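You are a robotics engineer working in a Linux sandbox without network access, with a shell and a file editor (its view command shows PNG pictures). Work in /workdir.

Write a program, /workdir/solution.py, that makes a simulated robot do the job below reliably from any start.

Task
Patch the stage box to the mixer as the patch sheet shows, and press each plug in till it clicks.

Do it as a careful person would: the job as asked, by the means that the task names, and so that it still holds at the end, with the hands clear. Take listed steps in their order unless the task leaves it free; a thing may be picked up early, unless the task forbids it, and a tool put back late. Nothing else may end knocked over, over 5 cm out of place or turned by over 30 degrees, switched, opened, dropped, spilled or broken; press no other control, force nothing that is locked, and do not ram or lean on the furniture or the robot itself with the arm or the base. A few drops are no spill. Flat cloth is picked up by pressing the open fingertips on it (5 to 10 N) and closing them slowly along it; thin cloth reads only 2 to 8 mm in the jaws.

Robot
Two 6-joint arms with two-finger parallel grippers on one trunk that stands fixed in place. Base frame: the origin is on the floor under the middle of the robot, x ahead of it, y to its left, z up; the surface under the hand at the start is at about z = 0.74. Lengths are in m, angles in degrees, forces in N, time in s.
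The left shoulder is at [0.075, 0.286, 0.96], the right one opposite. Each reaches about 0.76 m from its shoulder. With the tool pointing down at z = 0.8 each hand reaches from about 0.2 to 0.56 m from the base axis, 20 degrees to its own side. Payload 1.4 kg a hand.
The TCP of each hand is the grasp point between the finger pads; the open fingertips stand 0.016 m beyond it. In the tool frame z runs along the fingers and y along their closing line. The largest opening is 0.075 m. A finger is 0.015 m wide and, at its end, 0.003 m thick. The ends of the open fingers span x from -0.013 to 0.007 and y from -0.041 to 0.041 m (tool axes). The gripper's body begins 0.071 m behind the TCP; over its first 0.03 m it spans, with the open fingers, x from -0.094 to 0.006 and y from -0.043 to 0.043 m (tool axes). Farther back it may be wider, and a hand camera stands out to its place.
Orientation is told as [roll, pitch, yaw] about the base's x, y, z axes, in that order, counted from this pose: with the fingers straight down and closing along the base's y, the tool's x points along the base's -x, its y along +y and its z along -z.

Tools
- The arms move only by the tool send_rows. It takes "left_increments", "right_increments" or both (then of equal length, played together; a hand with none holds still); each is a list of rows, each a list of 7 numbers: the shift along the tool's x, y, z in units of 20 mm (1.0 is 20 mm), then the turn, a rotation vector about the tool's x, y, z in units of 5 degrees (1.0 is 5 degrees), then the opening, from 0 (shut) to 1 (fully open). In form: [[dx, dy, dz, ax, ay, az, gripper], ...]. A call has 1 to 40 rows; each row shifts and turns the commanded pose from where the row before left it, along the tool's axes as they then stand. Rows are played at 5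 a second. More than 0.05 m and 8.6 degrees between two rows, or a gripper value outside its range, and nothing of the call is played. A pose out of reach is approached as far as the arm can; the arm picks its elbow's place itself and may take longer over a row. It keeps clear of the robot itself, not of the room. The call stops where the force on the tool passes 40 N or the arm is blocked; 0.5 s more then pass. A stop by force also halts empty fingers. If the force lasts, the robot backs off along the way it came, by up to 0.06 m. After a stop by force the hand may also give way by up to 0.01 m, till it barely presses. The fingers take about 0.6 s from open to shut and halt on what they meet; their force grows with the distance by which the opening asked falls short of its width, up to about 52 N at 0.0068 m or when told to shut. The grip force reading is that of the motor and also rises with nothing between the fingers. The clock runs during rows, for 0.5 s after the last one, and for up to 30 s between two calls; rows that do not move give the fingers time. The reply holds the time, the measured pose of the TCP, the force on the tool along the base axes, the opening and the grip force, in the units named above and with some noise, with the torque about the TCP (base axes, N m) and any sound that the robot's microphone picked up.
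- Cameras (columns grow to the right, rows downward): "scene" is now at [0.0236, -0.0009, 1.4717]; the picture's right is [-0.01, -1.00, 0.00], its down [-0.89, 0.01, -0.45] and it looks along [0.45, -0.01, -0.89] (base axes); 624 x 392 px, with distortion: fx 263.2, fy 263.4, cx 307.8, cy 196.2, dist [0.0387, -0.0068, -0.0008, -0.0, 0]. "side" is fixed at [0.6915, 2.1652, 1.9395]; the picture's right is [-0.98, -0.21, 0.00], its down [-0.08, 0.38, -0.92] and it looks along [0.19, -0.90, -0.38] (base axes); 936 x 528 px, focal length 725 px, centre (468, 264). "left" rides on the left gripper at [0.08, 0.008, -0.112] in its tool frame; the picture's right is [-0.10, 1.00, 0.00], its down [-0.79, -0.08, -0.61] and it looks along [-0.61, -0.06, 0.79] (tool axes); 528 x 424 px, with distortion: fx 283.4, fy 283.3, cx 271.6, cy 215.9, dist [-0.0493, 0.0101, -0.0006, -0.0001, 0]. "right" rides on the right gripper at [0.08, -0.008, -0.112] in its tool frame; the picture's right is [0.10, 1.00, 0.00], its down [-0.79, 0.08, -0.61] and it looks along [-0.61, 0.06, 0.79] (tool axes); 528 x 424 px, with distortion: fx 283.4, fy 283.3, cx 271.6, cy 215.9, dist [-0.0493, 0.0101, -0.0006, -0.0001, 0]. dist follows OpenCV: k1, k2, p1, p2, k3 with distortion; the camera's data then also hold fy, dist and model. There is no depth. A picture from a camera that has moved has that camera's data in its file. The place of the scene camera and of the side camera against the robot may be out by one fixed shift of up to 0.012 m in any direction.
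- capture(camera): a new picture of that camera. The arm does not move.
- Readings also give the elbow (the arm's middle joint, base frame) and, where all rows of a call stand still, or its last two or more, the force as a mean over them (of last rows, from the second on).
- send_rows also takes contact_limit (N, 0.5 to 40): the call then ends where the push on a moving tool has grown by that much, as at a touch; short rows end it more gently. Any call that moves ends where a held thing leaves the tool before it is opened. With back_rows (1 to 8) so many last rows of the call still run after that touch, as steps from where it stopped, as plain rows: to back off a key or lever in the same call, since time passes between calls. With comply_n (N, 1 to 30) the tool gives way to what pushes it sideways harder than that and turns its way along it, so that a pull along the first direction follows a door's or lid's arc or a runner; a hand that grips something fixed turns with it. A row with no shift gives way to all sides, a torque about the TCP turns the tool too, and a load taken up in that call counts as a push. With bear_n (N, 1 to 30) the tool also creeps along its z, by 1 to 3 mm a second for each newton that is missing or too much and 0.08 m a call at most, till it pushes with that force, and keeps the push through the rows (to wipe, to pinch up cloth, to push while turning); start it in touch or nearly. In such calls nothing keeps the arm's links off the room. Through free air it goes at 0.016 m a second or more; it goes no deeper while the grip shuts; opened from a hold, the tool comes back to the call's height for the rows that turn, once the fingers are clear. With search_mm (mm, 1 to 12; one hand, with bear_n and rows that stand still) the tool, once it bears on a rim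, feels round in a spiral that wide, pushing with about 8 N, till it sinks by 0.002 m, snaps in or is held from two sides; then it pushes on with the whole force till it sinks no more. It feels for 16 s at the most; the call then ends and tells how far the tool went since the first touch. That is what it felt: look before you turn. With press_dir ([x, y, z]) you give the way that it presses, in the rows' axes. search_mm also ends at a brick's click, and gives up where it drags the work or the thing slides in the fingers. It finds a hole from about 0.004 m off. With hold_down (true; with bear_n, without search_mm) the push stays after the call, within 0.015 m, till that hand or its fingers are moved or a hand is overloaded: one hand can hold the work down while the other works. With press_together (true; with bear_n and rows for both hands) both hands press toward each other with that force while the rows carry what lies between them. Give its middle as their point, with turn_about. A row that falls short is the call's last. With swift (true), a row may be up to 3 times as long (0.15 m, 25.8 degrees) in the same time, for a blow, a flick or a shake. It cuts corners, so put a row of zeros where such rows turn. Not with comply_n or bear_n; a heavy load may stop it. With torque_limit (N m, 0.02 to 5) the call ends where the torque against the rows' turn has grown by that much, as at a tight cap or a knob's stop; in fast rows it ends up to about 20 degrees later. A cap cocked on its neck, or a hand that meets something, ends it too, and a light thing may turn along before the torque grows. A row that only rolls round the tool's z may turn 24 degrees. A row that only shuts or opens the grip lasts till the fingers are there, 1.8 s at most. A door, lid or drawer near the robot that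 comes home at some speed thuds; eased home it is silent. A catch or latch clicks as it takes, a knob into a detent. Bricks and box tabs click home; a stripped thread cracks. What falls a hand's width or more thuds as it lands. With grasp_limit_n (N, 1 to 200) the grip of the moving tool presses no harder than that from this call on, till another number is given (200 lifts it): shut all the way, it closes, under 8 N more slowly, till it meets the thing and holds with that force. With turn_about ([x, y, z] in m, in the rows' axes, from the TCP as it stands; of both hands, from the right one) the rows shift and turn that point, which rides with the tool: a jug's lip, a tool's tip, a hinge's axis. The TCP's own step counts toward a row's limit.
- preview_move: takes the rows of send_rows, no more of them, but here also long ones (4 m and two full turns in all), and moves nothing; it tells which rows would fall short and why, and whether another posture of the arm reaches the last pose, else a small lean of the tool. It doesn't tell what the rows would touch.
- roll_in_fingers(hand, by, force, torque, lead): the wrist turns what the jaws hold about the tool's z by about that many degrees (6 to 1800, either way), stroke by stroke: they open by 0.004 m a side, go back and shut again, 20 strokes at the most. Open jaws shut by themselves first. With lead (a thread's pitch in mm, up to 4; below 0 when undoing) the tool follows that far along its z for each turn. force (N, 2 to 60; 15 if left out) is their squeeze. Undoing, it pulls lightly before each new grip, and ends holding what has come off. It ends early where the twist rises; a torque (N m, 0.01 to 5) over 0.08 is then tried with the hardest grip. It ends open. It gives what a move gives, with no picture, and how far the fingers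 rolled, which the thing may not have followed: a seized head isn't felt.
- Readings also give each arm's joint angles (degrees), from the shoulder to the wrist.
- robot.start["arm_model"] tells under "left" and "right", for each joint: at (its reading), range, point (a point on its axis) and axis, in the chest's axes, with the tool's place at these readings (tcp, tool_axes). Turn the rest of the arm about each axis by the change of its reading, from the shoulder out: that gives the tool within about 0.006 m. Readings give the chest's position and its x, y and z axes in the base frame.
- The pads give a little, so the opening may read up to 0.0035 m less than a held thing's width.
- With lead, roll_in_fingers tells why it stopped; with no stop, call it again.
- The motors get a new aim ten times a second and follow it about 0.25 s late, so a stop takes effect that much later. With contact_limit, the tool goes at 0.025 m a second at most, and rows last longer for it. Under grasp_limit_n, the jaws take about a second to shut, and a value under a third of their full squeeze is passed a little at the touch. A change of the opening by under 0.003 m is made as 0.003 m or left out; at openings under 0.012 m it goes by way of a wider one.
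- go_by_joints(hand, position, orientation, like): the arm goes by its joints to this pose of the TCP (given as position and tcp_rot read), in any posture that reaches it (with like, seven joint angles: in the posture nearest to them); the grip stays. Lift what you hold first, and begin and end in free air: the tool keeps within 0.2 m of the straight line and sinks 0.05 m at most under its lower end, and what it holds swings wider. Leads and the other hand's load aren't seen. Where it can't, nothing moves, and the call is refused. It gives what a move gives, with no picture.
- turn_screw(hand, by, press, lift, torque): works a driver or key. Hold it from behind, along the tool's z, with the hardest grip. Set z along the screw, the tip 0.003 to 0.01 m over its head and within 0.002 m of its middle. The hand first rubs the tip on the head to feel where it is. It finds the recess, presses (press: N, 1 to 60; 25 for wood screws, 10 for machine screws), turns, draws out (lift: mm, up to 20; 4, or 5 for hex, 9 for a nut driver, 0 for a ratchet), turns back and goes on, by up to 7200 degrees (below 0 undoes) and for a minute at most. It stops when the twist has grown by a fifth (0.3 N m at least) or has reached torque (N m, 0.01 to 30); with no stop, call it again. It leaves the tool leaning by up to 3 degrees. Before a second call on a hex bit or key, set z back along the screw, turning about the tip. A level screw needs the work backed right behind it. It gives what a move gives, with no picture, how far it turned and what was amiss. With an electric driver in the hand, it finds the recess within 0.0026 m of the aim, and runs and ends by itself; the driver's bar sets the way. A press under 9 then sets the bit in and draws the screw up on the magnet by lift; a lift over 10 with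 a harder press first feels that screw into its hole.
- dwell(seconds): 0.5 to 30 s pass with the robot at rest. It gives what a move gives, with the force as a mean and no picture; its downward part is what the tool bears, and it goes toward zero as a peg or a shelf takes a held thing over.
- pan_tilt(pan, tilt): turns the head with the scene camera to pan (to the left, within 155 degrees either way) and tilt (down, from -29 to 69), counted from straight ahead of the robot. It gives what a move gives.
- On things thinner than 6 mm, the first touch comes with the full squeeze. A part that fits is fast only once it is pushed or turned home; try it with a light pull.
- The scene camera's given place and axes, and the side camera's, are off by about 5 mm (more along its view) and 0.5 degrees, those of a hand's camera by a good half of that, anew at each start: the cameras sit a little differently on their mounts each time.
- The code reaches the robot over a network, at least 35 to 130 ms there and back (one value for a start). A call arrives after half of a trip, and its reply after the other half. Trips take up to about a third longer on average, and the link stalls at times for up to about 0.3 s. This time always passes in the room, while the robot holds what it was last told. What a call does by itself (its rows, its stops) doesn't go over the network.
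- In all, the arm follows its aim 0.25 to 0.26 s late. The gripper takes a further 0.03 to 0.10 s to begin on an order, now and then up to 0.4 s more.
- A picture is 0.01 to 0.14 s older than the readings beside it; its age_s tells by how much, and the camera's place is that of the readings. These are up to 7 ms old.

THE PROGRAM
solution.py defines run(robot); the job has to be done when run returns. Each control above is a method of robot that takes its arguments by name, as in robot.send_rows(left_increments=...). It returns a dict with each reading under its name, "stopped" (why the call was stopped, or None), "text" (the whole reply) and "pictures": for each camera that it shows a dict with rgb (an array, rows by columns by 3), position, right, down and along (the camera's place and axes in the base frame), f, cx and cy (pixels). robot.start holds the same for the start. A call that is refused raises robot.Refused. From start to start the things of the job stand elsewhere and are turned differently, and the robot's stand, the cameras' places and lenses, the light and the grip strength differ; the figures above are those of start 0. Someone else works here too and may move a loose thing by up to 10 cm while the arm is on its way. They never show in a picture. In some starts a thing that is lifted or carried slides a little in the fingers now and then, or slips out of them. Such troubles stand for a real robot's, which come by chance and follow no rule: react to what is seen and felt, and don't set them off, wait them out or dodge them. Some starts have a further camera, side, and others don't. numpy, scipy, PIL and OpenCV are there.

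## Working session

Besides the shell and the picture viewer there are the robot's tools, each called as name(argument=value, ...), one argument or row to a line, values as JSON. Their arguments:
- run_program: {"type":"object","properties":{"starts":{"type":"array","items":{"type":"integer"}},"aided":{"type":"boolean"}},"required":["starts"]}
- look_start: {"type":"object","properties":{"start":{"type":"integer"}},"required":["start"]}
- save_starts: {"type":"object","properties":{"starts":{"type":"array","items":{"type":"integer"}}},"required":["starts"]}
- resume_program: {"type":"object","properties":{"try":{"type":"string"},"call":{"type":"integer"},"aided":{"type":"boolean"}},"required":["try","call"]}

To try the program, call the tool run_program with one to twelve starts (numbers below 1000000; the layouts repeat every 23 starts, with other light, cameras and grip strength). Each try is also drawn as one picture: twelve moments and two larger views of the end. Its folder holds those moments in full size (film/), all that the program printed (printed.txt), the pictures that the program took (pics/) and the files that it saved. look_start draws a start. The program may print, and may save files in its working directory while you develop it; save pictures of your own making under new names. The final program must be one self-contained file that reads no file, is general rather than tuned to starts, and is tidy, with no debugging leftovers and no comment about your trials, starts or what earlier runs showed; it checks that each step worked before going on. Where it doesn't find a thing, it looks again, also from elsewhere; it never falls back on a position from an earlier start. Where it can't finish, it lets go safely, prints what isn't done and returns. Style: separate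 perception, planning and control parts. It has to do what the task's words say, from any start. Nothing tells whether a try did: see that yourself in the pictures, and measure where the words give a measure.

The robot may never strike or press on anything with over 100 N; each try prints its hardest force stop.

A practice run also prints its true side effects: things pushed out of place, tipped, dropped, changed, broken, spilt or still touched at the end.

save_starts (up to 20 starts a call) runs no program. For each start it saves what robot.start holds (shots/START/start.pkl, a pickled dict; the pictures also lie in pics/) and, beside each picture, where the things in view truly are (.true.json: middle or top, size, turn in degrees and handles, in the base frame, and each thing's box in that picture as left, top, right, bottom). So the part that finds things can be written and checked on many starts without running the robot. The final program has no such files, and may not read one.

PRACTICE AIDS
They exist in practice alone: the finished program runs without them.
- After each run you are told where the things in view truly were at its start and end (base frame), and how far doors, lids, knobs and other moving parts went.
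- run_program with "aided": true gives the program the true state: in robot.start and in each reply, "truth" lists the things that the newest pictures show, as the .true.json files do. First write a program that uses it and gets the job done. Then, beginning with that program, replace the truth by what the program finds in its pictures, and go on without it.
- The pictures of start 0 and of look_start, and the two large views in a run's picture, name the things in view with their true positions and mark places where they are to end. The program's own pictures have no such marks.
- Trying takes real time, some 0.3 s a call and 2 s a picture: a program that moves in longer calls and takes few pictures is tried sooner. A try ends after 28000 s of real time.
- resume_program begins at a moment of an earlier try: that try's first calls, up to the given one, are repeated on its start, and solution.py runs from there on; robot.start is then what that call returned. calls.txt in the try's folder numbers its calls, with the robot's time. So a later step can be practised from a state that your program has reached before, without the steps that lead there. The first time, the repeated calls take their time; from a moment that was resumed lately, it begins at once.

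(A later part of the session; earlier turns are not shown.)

View /workdir/v/a.png

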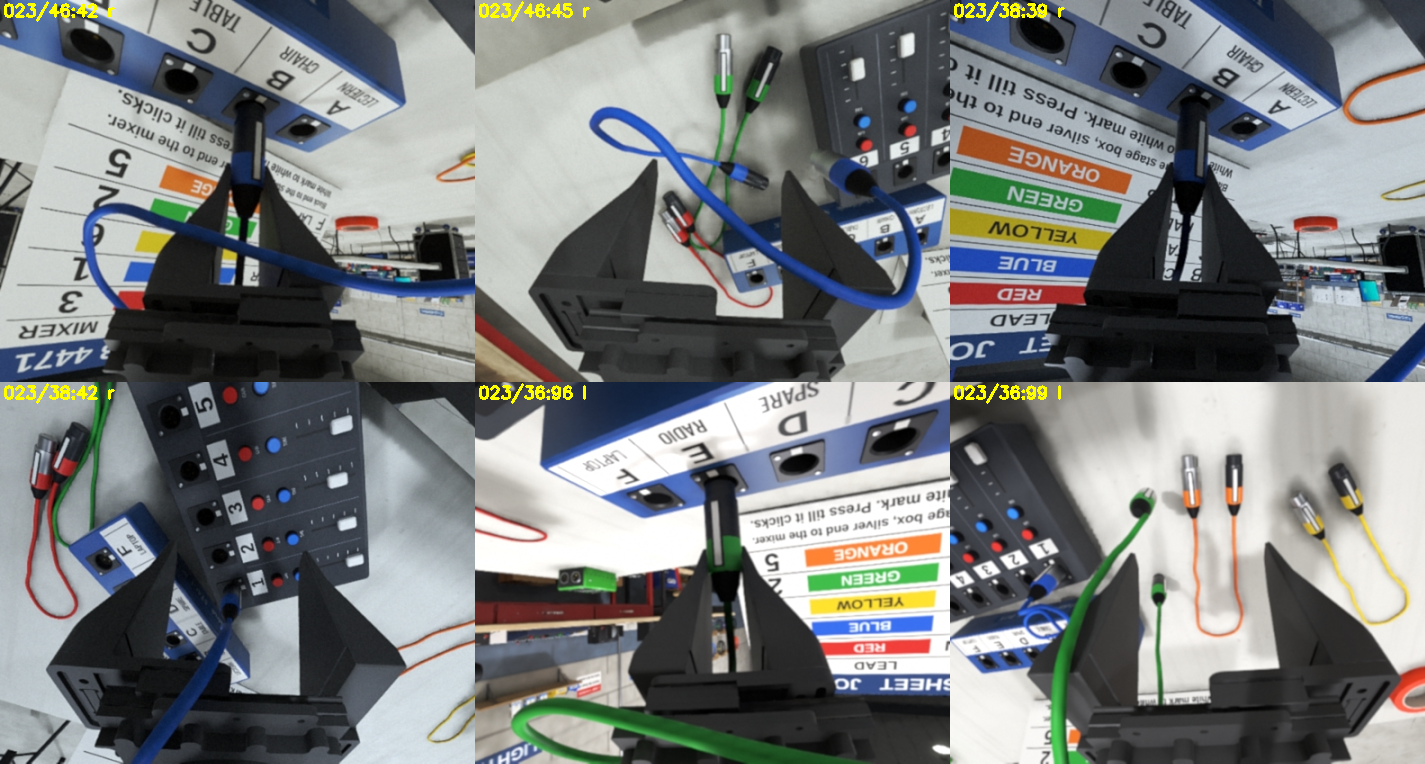

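```bash
cd /workdir && wc -l src/* && cat src/80_job.py
```

```text
    40 src/00_head.py
   137 src/10_geometry.py
    65 src/12_gripper.py
   244 src/20_picture.py
   123 src/30_panels.py
   261 src/35_plugs.py
    74 src/40_sheet.py
    84 src/50_calibration.py
   215 src/60_space.py
   291 src/65_grasps.py
   152 src/70_control.py
   681 src/80_job.py
  2367 total
# ======================================================================================================================
# The job
# ======================================================================================================================

PARKING = {hand: solve_joints(hand, frame(tool_rotation(0, -10, 0), (0.27, 0.4 * SIDE[hand], 1.02)))[0] for hand in HANDS}
CALIBRATION_VIEWS = [(0.26, (0, -5, 0)), (0.21, (-20, -30, -25)), (0.22, (15, 10, -70)), (0.22, (-15, 5, 35)),
                     (0.2, (10, -40, 10))]
END_ON, STEEP, RAISED = 22 * DEG, 0.62, 4 * MM
SOCKET_TRIES = [(0, None), (0, 14 * MM * Y), (1.5 * MM, -14 * MM * Y), (-1.5 * MM, 17 * MM * X), (3 * MM, -18 * MM * X),
                (-3 * MM, None)]
SIDES = np.arange(36) * 10 * DEG


class Plug:
    """One end of a lead: its socket, its last known pose, and the odds of its stripe being on each side of that pose."""

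    def __init__(self, colour, kind, socket_name):
        self.colour, self.kind, self.panel = colour, kind, PANEL_OF[kind]
        self.index = SOCKET_NAMES[self.panel].index(socket_name)
        self.pose, self.odds, self.partner = None, np.ones(len(SIDES)), None
        self.setbacks, self.hold_ups, self.failed_grasps, self.failed_meetings = 0, 0, [], []

    def __str__(self):
        return f"{self.colour} {self.kind} plug"

    def socket(self, calibration):
        return socket_pose(calibration.panel(self.panel), self.index)

    def middle(self):
        return apply(self.pose, 22 * MM * Z)

    def mismatch(self, fit):
        """Below 0 where a fit of the lead's colour looks like this end rather than the other."""
        looks = np.nan_to_num(fit.front - SILVER) * (10 if self.kind == "female" else -10)
        near = self.pose is not None and np.linalg.norm(fit.pose[:3, 3] - self.pose[:3, 3]) < 0.015
        return max(looks, -1.5) - 0.7 * near + 2 * (1 - fit.share)

    def note(self, fit, picture, afresh=False):
        """Takes in a fit. Where it shows no stripe, the pose is rolled to where the stripe most likely is."""
        self.pose = fit.pose
        if fit.with_stripe:
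            self.odds = np.where(SIDES == 0, 1, 0.002)
            return
        outward = -ring(SIDES)
        points = STRIPE_RADIUS * outward[:, None] + np.linspace(*STRIPE, 6)[:, None] * Z
        shown = picture.shows(apply(fit.pose, points.reshape(-1, 3))).reshape(len(SIDES), -1).mean(1)
        shown *= np.clip((outward @ unit(apply(inverse(fit.pose), picture.pose[:3, 3]) - points.mean((0, 1))) - 0.3) / 0.3, 0, 1)
        odds = (1 if afresh else self.odds) * (1 - 0.97 * shown ** 2)
        best = (np.exp(3 * np.cos(SIDES - SIDES[:, None])) @ odds).argmax()
        self.pose, self.odds = fit.pose @ frame(turn(SIDES[best] * Z)), np.roll(odds, -best)


class Job:
    """Carries out the patch, one plug after the other."""

    def __init__(self, robot):
        self.calibration = Calibration()
        self.arms = Arms(robot, self.calibration)
        self.room = Room(self.calibration)
        self.plugs, self.random = [], np.random.default_rng(0)
        self.hand = self.held = self.leash = self.picked_at = None
        self.panel_fits, self.checked_panels = [], set()

    # ---- getting about

    def posture(self, hand):
        return Posture(hand, self.arms.joints(hand), self.arms.opening(hand), self.held if hand == self.hand else None)

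    def travel(self, hand, joints, opening=None):
        """Goes to joint angles by a free way; the fingers are set first."""
        if np.abs(joints - self.arms.joints(hand)).max() < 1.5 * DEG and opening is None:
            return
        if opening is not None:
            self.arms.grip(hand, opening)
        load = (self.held, self.leash) if hand == self.hand else ()
        route = plan_route(self.room, hand, self.arms.joints(hand), joints, self.arms.opening(hand), self.posture(OTHER[hand]), *load)
        self.arms.travel(hand, route)

    def travel_to(self, hand, pose, opening=None):
        joints, margin = solve_joints(hand, pose)
        if margin < 0.5 * DEG:
            raise Trouble(f"the {hand} hand cannot reach its place")
        self.travel(hand, joints, opening)

    def park(self, hand):
        self.travel(hand, PARKING[hand])

    def view(self, hand, target, distance, orientation, opening=None):
        """A picture of a point, with the tool about at an orientation that is given as for the left hand."""
        self.park(OTHER[hand])
        rotation = tool_rotation(*np.multiply(orientation, (SIDE[hand], 1, SIDE[hand])))
        joints, cost = plan_view(self.room, hand, np.asarray(target), distance, rotation, self.posture(OTHER[hand]))
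        if cost == np.inf:
            raise Trouble(f"the {hand} hand cannot look there")
        self.travel(hand, joints, opening)
        return self.arms.picture(hand)

    def look_down(self, target, distance, wobble=0.0):
        """A picture from above, by the nearer hand or by the one that holds a plug."""
        hand = self.hand or HANDS[int(target[1] < self.mixer_row()[1] / 2)]
        out = target - arm_base(hand)
        orientation = (0, 8, SIDE[hand] * np.arctan2(out[1], out[0]) / DEG) + self.random.normal(0, wobble, 3) * (1, 1, 2)
        return self.view(hand, target, distance, orientation, None if self.hand else FULL_OPENING)

    def sweep(self, hints, spread, count):
        """Yields pictures that cover more and more of the table, beginning round the hinted points."""
        points = box_corners(np.arange(0.17, 0.68, 0.03), np.arange(-0.75, 0.75, 0.03), [self.calibration.table() + 0.01])
        points = points[self.room.sheet.gap(points) > 0]
        odds = (1 + (np.linalg.norm((points[:, None] - hints)[..., :2], axis=-1).min(1) / spread) ** 2) ** -2.0
        nearness = np.exp(-((points[:, None] - points) ** 2).sum(-1) / 0.07 ** 2)
        for _ in range(count):
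            aim = (nearness @ odds).argmax()
            odds *= 1 - 0.7 * nearness[aim]
            try:
                picture = self.look_down(points[aim], 0.3)
            except Trouble:
                continue
            yield picture
            seen = np.all([picture.shows(points + 0.03 * way) for way in (X, -X, Y, -Y)], 0)
            odds *= 1 - 0.98 * (seen & (unit(picture.pose[:3, 3] - points)[:, 2] > STEEP))

    # ---- the panels

    def mixer_row(self):
        """The middle of the mixer's sockets, as far as it is known yet."""
        for name, behind in zip(PANELS, (0, 0.12)):
            if name in self.calibration.place_of:
                return apply(self.calibration.panel(name), -behind * X)
        return np.array([0.4, -0.05, NOMINAL_TABLE + PANEL_HEIGHT])

    def sight_panels(self, picture, names=PANELS, leeway=0.01):
        """Looks for panels anywhere in a picture. Returns whether all were found."""
        fits = {name: find_panel(picture, name, self.calibration.table() + PANEL_HEIGHT) for name in names}
        for name, fit in fits.items():
            if fit is not None:
                moved = name not in self.calibration.place_of or separation(self.calibration.panel(name), fit.pose)[0] > leeway
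                self.calibration.add_sight(picture.hand, picture.read, picture.pose, name, fit, moved)
        if any(fits.values()):
            self.calibration.solve()
        return all(fits.values())

    def calibrate(self):
        """Shows the panels to each hand's camera from several sides."""
        for hand in HANDS:
            pictures = []
            for distance, orientation in CALIBRATION_VIEWS * 3:
                lost = len(pictures) > 0 and len(self.calibration.sights[hand]) < len(pictures)
                target = self.mixer_row() + (0.02, 0.02 * SIDE[hand], 0) + lost * self.random.uniform(-1, 1, 3) * (0.06, 0.15, 0)
                try:
                    pictures.append(self.view(hand, target, distance + 0.05 * lost, orientation, FULL_OPENING))
                except Trouble:
                    continue
                self.sight_panels(pictures[-1], leeway=0.045 if len(self.calibration.sights[hand]) < 5 else 0.02)
                if len(self.calibration.place_of) == len(PANELS):
                    self.room.keep_off_sheet()
                    if len(pictures) >= len(CALIBRATION_VIEWS) and len(self.calibration.sights[hand]) >= 6:
                        break
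            else:
                raise Trouble(f"the {hand} hand's camera does not find the mixer and the stage box")
            self.calibration.mount_fits[hand] = fit_mount(hand, pictures)
            self.calibration.solve()

    def find_panel_again(self, name):
        for wobble in (0, 10, 15, 20):
            target = apply(self.calibration.panel(name), -0.02 * X) + self.random.normal(0, wobble * 2 * MM, 3) * (1, 1, 0)
            with suppress(Trouble):
                if self.sight_panels(self.look_down(target, 0.25, wobble), [name], leeway=3 * MM):
                    return self.checked_panels.add(name)

    def panels_in_place(self, picture):
        """Checks the panels that a picture shows enough of, and looks for any that is not where it was."""
        for name in PANELS:
            fit = fit_panel(picture, name, self.calibration.panel(name), 5 * MM, 2 * DEG)
            steep = unit(picture.pose[:3, 3] - fit.pose[:3, 3])[2] > 0.5
            if steep and fit.expected > 60 and (fit.share < 0.35 or separation(self.calibration.panel(name), fit.pose)[0] > 0.012):
                self.find_panel_again(name)

    # ---- the sheet

    def read_sheet(self):
        """Looks at the sheet till each of its cells has read the same twice, and lists the plugs that it calls for."""
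        readings = {(row, column): [] for row in range(len(ROW_X)) for column in COLUMN_Y}
        target, sheet = apply(self.calibration.panel("stage box"), (0.2, 0, 0.07)), None
        for number in range(16):
            wobble = self.random.normal(0, min(number / 3, 1), 3)
            try:
                picture = self.view(HANDS[(number + 1) % 2], target + wobble * (0, 0.03 if sheet is not None else 0.1, 0.02),
                                    0.38, (0, -46, 0) + 6 * wobble, FULL_OPENING)
            except Trouble:
                continue
            pose = find_sheet(picture, self.calibration.table())
            if pose is None:
                continue
            sheet = pose
            self.room.keep_off_sheet(sheet)
            for cell, texts in readings.items():
                texts += filter(None, [read_cell(picture, sheet, *cell)])
            unsure = unsure_cells(readings)
            if not unsure:
                break
            target = apply(sheet, np.mean([(ROW_X[row], 0.6 * COLUMN_Y[column], 0) for row, column in unsure], 0))
        else:
            raise Trouble("the patch sheet cannot be read")
        for row in range(len(ROW_X)):
            ends = [Plug(readings[row, "lead"][-1], kind, readings[row, PANEL_OF[kind]][-1]) for kind in KINDS]
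            ends[0].partner, ends[1].partner = ends[::-1]
            self.plugs += ends

    # ---- finding plugs

    def loose_plugs(self):
        return [plug for plug in self.plugs if plug not in self.room.seated]

    def scan(self, picture, colours, near=None):
        """Notes the loose plugs of some colours that a picture shows (within 0.15 of a point), and returns them."""
        found, table, eye = [], self.calibration.table(), picture.pose[:3, 3]

        def worth_trying(spot):
            ray = picture.rays([spot])[0]
            return (-ray[2] > STEEP and all(np.linalg.norm(np.cross(band - eye, ray)) > 0.015 for band in seated)
                    and (near is None or np.linalg.norm(np.cross(near - eye, ray)) < 0.15))

        for colour in colours:
            seated = [apply(plug.socket(self.calibration), AT_BAND[:3, 3]) for plug in self.room.seated if plug.colour == colour]
            ends = [plug for plug in self.loose_plugs() if plug.colour == colour]
            least_score = 2.3 if any(end.setbacks for end in ends) else 2.8
            fits = find_plugs(picture, colour, table, worth_trying, least_score) if ends else []
            for plug, fit in sorted(((plug, fit) for plug in ends for fit in fits), key=lambda pair: pair[0].mismatch(pair[1])):
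                if plug not in found and fit in fits and plug.mismatch(fit) < (0 if len(ends) == 2 else 1.3):
                    plug.note(fit, picture, afresh=True)
                    found.append(plug)
                    fits.remove(fit)
        return found

    def survey(self):
        beside_mixer = apply(self.calibration.panel("mixer"), [(-0.07, y, 0) for y in (-0.29, 0.26, 0.4)])
        for picture in self.sweep(beside_mixer, 0.15, 8):
            self.scan(picture, {plug.colour for plug in self.plugs if plug.pose is None})
            if all(plug.pose is not None for plug in self.plugs):
                break

    def look_closely(self, plug):
        """Looks where a plug is thought to lie, and at what lies round it. Returns whether it is there."""
        target = plug.middle()
        target[2] = min(target[2], self.room.ground(target) + 0.03)
        try:
            picture = self.look_down(target, 0.22, min(6 * plug.setbacks, 15))
        except Trouble:
            return False
        found = self.scan(picture, HUES, target)
        self.panels_in_place(picture)
        return plug in found and np.linalg.norm(plug.middle() - target) < 0.06

    def look_into_sockets(self, plugs, views=2):
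        """Looks for plugs of one panel in their sockets. Returns how far above home each that is there stands."""
        name, heights = plugs[0].panel, {}
        for number in range(views):
            unseen = [plug for plug in plugs if plug not in heights]
            if not unseen:
                break
            target = np.mean([apply(plug.socket(self.calibration), 0.015 * Z) for plug in unseen], 0)
            hand = HANDS[(int(target[1] < self.mixer_row()[1] / 2) + number) % 2]
            try:
                picture = self.view(hand, target, 0.21, (0, -20, 0) + self.random.normal(0, 4 * number, 3), FULL_OPENING)
            except Trouble:
                continue
            panel = fit_panel(picture, name, self.calibration.panel(name), 5 * MM, 0.7 * DEG)
            if panel.share < 0.4:
                self.find_panel_again(name)
                continue
            for plug in unseen:
                home = socket_pose(panel.pose, plug.index) @ shift(z=NOSE_LENGTH[plug.kind] - HOME_DEPTH[plug.kind])
                fit = fit_plug(picture, plug.colour, plug.kind, home, springs((MM, MM, 5 * MM), 2 * DEG), with_nose=False)
                if fit.good() or fit.share > 0.55 and fit.count > 20:
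< truncated lines 289-415 >
...= planner.picks(plug.pose, neighbours, plug.failed_grasps)
        if not options:
            raise Trouble(f"no hand can take the {plug} where it lies")
        _, hand, grasp, opening = options[0]
        self.park(OTHER[hand])
        self.travel_to(hand, plug.pose @ grasp @ shift(z=-BACK_OFF), opening)
        plug.failed_grasps.append(grasp)
        pose = self.refit(plug, self.arms.picture(hand), 4 * MM, (4 * DEG, 4 * DEG, 15 * DEG))
        if pose is None:
            raise Trouble(f"the {plug} is no longer where it was")
        self.close_in(plug, hand, pose, grasp, 1.2 * MM)
        if holds_cord(grasp):
            return self.pull_aside(plug, hand, planner.way_aside(plug.pose, neighbours))
        self.hand, self.held, self.picked_at = hand, inverse(plug.pose) @ self.arms.tool(hand), plug.middle()
        self.check_grip(plug)
        if not stands_in(pose, planner.socket) and not self.arms.move(hand, shift(z=0.06) @ self.arms.tool(hand)):
            self.tug(plug)
        self.study_grasp(plug)
        plug.failed_grasps.clear()

    def put_down(self, plug):
        hand = self.hand
        now = self.arms.tool(hand) @ inverse(self.held)
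        pose = self.planner(plug).resting_place(hand, self.held, now, self.neighbours(plug))
        self.travel_to(hand, shift(z=0.03) @ pose @ self.held)
        self.arms.move(hand, pose @ self.held)
        plug.pose = pose
        self.let_go(hand)

    def hand_over(self, plug, planner):
        giver, taker, near = self.hand, OTHER[self.hand], None
        for _ in range(4):
            grasp, near = planner.next_hand_over(giver, self.held, near)
            plug.failed_meetings = planner.failed_meetings + [near]
            self.park(taker)
            self.travel_to(giver, near @ self.held)
            self.study_grasp(plug)
            self.travel_to(taker, unrolled(plug.pose, near) @ grasp @ shift(z=-BACK_OFF), TAKING_OPENING)
            pose = self.refit(plug, self.arms.picture(taker), 5 * MM, (3 * DEG, 3 * DEG, 15 * DEG))
            if pose is None:
                raise Trouble(f"the {taker} hand does not see the {plug}")
            self.held, pose = inverse(plug.pose) @ pose @ self.held, unrolled(pose, near)
            roll = inverse(pose) @ plug.pose
            if planner.cost_to_go(taker, inverse(roll) @ grasp) < planner.cost_to_go(taker, grasp) + 0.8:
                break
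            near = near @ roll
        self.close_in(plug, taker, pose, grasp, 1.2 * MM)
        if not self.arms.holds_plug(taker):
            raise Trouble(f"the {taker} hand missed the {plug}")
        self.hand, self.held = taker, inverse(plug.pose) @ self.arms.tool(taker)
        plug.failed_meetings.pop()
        self.let_go(giver)
        self.study_grasp(plug)

    # ---- plugging in

    def sight_socket(self, plug):
        """Sees the held plug and its socket in one picture. Returns the socket's pose and where the nose's tip is in it.
        While cords hide the panel for a few pictures, its last good fit stands in."""
        picture = self.arms.picture(self.hand)
        self.study_grasp(plug, picture, with_nose=False)
        tip, panel = apply(plug.pose, -NOSE_LENGTH[plug.kind] * Z), self.calibration.panel(plug.panel)
        fit = fit_panel(picture, plug.panel, panel, 3.5 * MM, 0.7 * DEG)
        if fit.share < 0.8 and stands_in(plug.pose, socket_pose(panel, plug.index)):
            under_tip = frame(position=tip + 2 * MM * Z - socket_pose(panel, plug.index)[:3, 3]) @ panel
            fit = max(fit, fit_panel(picture, plug.panel, under_tip, 3.5 * MM, 1.5 * DEG), key=lambda fit: fit.merit)
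        self.panel_fits.append(fit)
        least = 0.3 if plug.panel in self.checked_panels else 0.45
        good = [fit for fit in self.panel_fits[-5:] if fit.share > least and fit.count > 25]
        if not good or len(self.panel_fits) == 1 and off_by_a_socket(picture, plug.panel, fit):
            raise PanelMoved(f"the {plug.panel} is not where it was")
        socket = socket_pose(good[-1].pose, plug.index)
        return socket, apply(inverse(socket), tip)

    def hover(self, plug, socket, height):
        back, nose = inverse(self.held), NOSE_LENGTH[plug.kind]
        self.arms.settle(self.hand, socket @ shift(z=nose + height) @ self.held, 0.7 * MM, apply(back, -nose * Z), back[:3, 2], 7)

    def line_up(self, plug, aside, detour):
        """Brings the nose just over its socket, or a little aside. By a detour it comes in low, to push away a cord that
        lies there. Returns the pose of the place that it is over."""
        self.hover(plug, self.sight_socket(plug)[0], 8 * MM)
        socket = self.sight_socket(plug)[0]
        for height in () if detour is None else (8 * MM, 2 * MM):
            self.arms.move(self.hand, socket @ shift(*detour) @ shift(z=NOSE_LENGTH[plug.kind] + height) @ self.held, 0.3)
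        for _ in range(3):
            self.hover(plug, socket @ shift(*aside), 2.3 * MM)
            socket, tip = self.sight_socket(plug)
            if np.linalg.norm(tip[:2] - aside) < 1.3 * MM:
                break
        return socket @ shift(*aside)

    def press(self, plug, socket, held, depth, force):
        """Presses the plug along its socket. Returns whether the hand has stayed over it, as far as the arm's give allows."""
        nose = NOSE_LENGTH[plug.kind]
        pose, tip = socket @ shift(z=nose - depth) @ held, apply(inverse(held), -nose * Z)
        self.arms.push(self.hand, self.room.pushing_aim(self.hand, pose, tip, -force * Z)[0])
        astray = step_between(socket, self.arms.tool(self.hand) @ inverse(held))
        return np.linalg.norm(astray[:2]) < (5 + 0.35 * force) * MM and np.linalg.norm(astray[3:]) < (6 + 0.15 * force) * DEG

    def drive_home(self, plug, socket, held):
        """Presses ever harder on a plug whose nose has entered, till it clicks. Returns whether it is home."""
        nose = NOSE_LENGTH[plug.kind]
        for _ in range(3):
            for force in range(10, 41, 4):
                if self.arms.clicked or not self.press(plug, socket, held, nose, force):
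                    break
            self.arms.relax(self.hand)
            self.press(plug, socket, held, nose, 0)
            if self.arms.clicked:
                return True
            (socket, tip), held = self.sight_socket(plug), self.held
            if force > 30 and tip[2] < 2 * MM - HOME_DEPTH[plug.kind]:
                return True
            if tip[2] > -4 * MM:
                break
        return False

    def try_socket(self, plug, aside, detour):
        """Feels with light presses whether the nose enters, and if so drives it home. Returns whether it is home."""
        socket = self.line_up(plug, aside, detour)
        nose, held, depths = NOSE_LENGTH[plug.kind], self.held, []
        self.arms.move(self.hand, socket @ shift(z=nose - 1.5 * MM) @ held, 0.1)
        for force in (3, 8):
            self.press(plug, socket, held, 2 * MM, force)
            depths += [] if self.arms.clicked else [-self.sight_socket(plug)[1][2]]
        if self.arms.clicked or depths[1] > np.clip(depths[0] + 0.8 * MM, 0.5 * MM, 2.5 * MM):
            if self.drive_home(plug, socket, held):
                return True
        self.press(plug, socket, held, 0, 0)
        self.arms.move(self.hand, socket @ shift(z=nose + 0.01) @ held, 0.3)
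        return False

    def find_way_in(self, plug):
        self.park(OTHER[self.hand])
        self.travel_to(self.hand, plug.socket(self.calibration) @ shift(z=NOSE_LENGTH[plug.kind] + 0.02) @ self.held)
        if not any(self.try_socket(plug, aside * unit(self.held[:2, 2]), detour) for aside, detour in SOCKET_TRIES):
            raise Trouble(f"the {plug} does not go in")

    def insert(self, plug):
        hand, socket = self.hand, plug.socket(self.calibration)
        self.arms.clicked, self.panel_fits = False, []
        try:
            if not (stands_in(plug.pose, socket) and self.drive_home(plug, self.sight_socket(plug)[0], self.held)):
                self.find_way_in(plug)
        except Trouble as trouble:
            tool = self.arms.tool(hand)
            if self.arms.holds_plug(hand) and separation(tool @ inverse(self.held), socket)[0] < 0.03:
                self.arms.move(hand, shift(z=0.03) @ tool, 0.3)
            if isinstance(trouble, PanelMoved):
                self.find_panel_again(plug.panel)
            raise
        self.room.seated.append(plug)
        self.checked_panels.clear()
        if plug.partner.pose is not None and plug.partner not in self.room.seated:
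            plug.partner.pose = frame(position=self.leash.point - apply(plug.partner.pose, TAIL * Z)) @ plug.partner.pose
        self.let_go(hand)

    # ---- the whole job

    def advance(self, plug):
        """Takes the next step toward a plug's socket."""
        if self.hand is None:
            return self.pick(plug)
        planner = self.planner(plug)
        cost_to_go = planner.cost_to_go(self.hand, self.held)
        if stands_in(plug.pose, planner.socket) or planner.insertion_cost(self.hand, self.held) < max(3.5, cost_to_go + 0.5):
            return self.insert(plug)
        if cost_to_go < np.inf:
            return self.hand_over(plug, planner)
        self.put_down(plug)

    def recover(self, plug, trouble):
        """Draws back each hand that does not hold the plug, and frees the plug's cord if that has caught."""
        if self.hand is not None:
            plug.pose = self.arms.tool(self.hand) @ inverse(self.held)
        for hand in HANDS:
            if hand != self.hand or not self.arms.holds_plug(hand):
                if self.arms.grips[hand] < FULL_OPENING and np.abs(self.arms.joints(hand) - PARKING[hand]).max() > 3 * DEG:
                    self.let_go(hand)
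        if isinstance(trouble, HeldUp) and trouble.hand == self.hand:
            with suppress(Trouble):
                self.free_cord(plug)

    def patch(self, plug):
        """Works on a plug till it is in, or till it lies on the table after some setbacks."""
        limit, in_hand = plug.setbacks + 3, 0
        for steps in range(40):
            if plug in self.room.seated or self.hand is None and (plug.setbacks >= limit or steps >= 12):
                return
            try:
                in_hand = 0 if self.hand is None else in_hand
                if self.hand and (in_hand % 4 == 3 or steps >= 16):
                    self.put_down(plug)
                else:
                    self.advance(plug)
            except Trouble as trouble:
                print(f"{plug}: {trouble}")
                plug.setbacks, in_hand = plug.setbacks + 1, in_hand + 1
                self.recover(plug, trouble)
        raise Trouble(f"the {plug} can be neither plugged in nor put down")

    def off_mixer(self, plug):
        """How far to the left of the mixer's middle a plug's lead lies, as far as that is known."""
        ends = [end.middle() for end in (plug, plug.partner) if end.pose is not None and end not in self.room.seated]
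        return apply(inverse(self.calibration.panel("mixer")), np.mean(ends, 0))[1] if ends else 0

    def awkwardness(self, plug):
        """The sort key for what to do next. A lead that is begun is finished. No cord is to be drawn over plugs that are
        still to be picked up, and no mixer plug is to stand before a stage box socket that is still to be filled. The
        stage box end goes in second where the cord allows, so that the slack falls behind the box."""
        urgency = plug.setbacks // 6, plug.partner not in self.room.seated, plug.setbacks // 3
        if plug.pose is None or plug.partner.pose is None:
            return *urgency, np.inf
        others = [other for other in self.loose_plugs() if other.colour != plug.colour]
        in_the_way = {other.colour for other in others if 0 < self.off_mixer(other) * self.off_mixer(plug) < self.off_mixer(plug) ** 2}
        column = (plug if plug.kind == "male" else plug.partner).index
        screened = sum(1 + (0 < column < 5) for other in others if other.kind == "female" and other.index == column)
        trailed = self.trailed(plug.partner, apply(plug.socket(self.calibration), (TAIL + 0.03) * Z))
        drag = np.linalg.norm(trailed - apply(plug.partner.pose, TAIL * Z))
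        apart = np.linalg.norm(apply(plug.pose, PLUG_SPINE)[:, None] - self.neighbours(plug), axis=-1).min(0, initial=1)
        return *urgency, len(in_the_way), screened, 20 * drag + 0.3 * ramp(apart, 0.05, 0.02).sum() + (plug.kind == "female")

    def patch_all(self):
        for _ in range(6 * len(self.plugs)):
            waiting = [plug for plug in self.loose_plugs() if plug.setbacks < 12]
            if waiting:
                self.patch(min(waiting, key=self.awkwardness))
            if self.arms.popped:
                self.inspect()

    def inspect(self):
        """Looks at all plugs that were put in. Those that stand raised count as loose again, and so do those that are
        not to be seen after a plug was heard to pop out. Returns whether all are still home."""
        unseen, self.arms.popped, amiss = np.inf if self.arms.popped else 0, False, []
        for name in PANELS:
            plugs = [plug for plug in self.room.seated if plug.panel == name]
            heights = self.look_into_sockets(plugs, 4) if plugs else {}
            raised = [plug for plug in heights if heights[plug] > RAISED]
            heights.update(self.look_into_sockets(raised) if raised else {})
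            amiss += [plug for plug in plugs if heights.get(plug, unseen) > RAISED]
        for plug in amiss:
            print(f"{plug}: not home in its socket")
            self.room.seated.remove(plug)
        return not amiss

    def work(self):
        self.calibrate()
        self.read_sheet()
        self.survey()
        for _ in range(3):
            self.patch_all()
            if self.inspect():
                break

    def withdraw(self):
        """Lets go, low over the table, of what a hand may still hold, and takes both hands out of the way."""
        if self.hand is not None:
            tool = self.arms.tool(self.hand)
            drop = max(tool[2, 3] - self.room.ground(tool[:3, 3]) - 0.04, 0)
            self.arms.move(self.hand, shift(z=-drop) @ tool, contact_limit=15)
            self.let_go(self.hand)
        for hand in HANDS * 2:
            try:
                self.park(hand)
            except Trouble:
                self.arms.move(hand, shift(z=0.05) @ self.arms.tool(hand))


def run(robot):
    job = Job(robot)
    for step in (job.work, job.withdraw):
        try:
            step()
        except Trouble as trouble:
            print(f"Given up: {trouble}")
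    undone = [f"the {plug} is not in {plug.panel} socket {SOCKET_NAMES[plug.panel][plug.index]}" for plug in job.loose_plugs()]
    if undone or not job.plugs:
        print("Not done:", "; ".join(undone) or "no lead is patched")
    else:
        print("All leads are patched as the sheet shows.")
```

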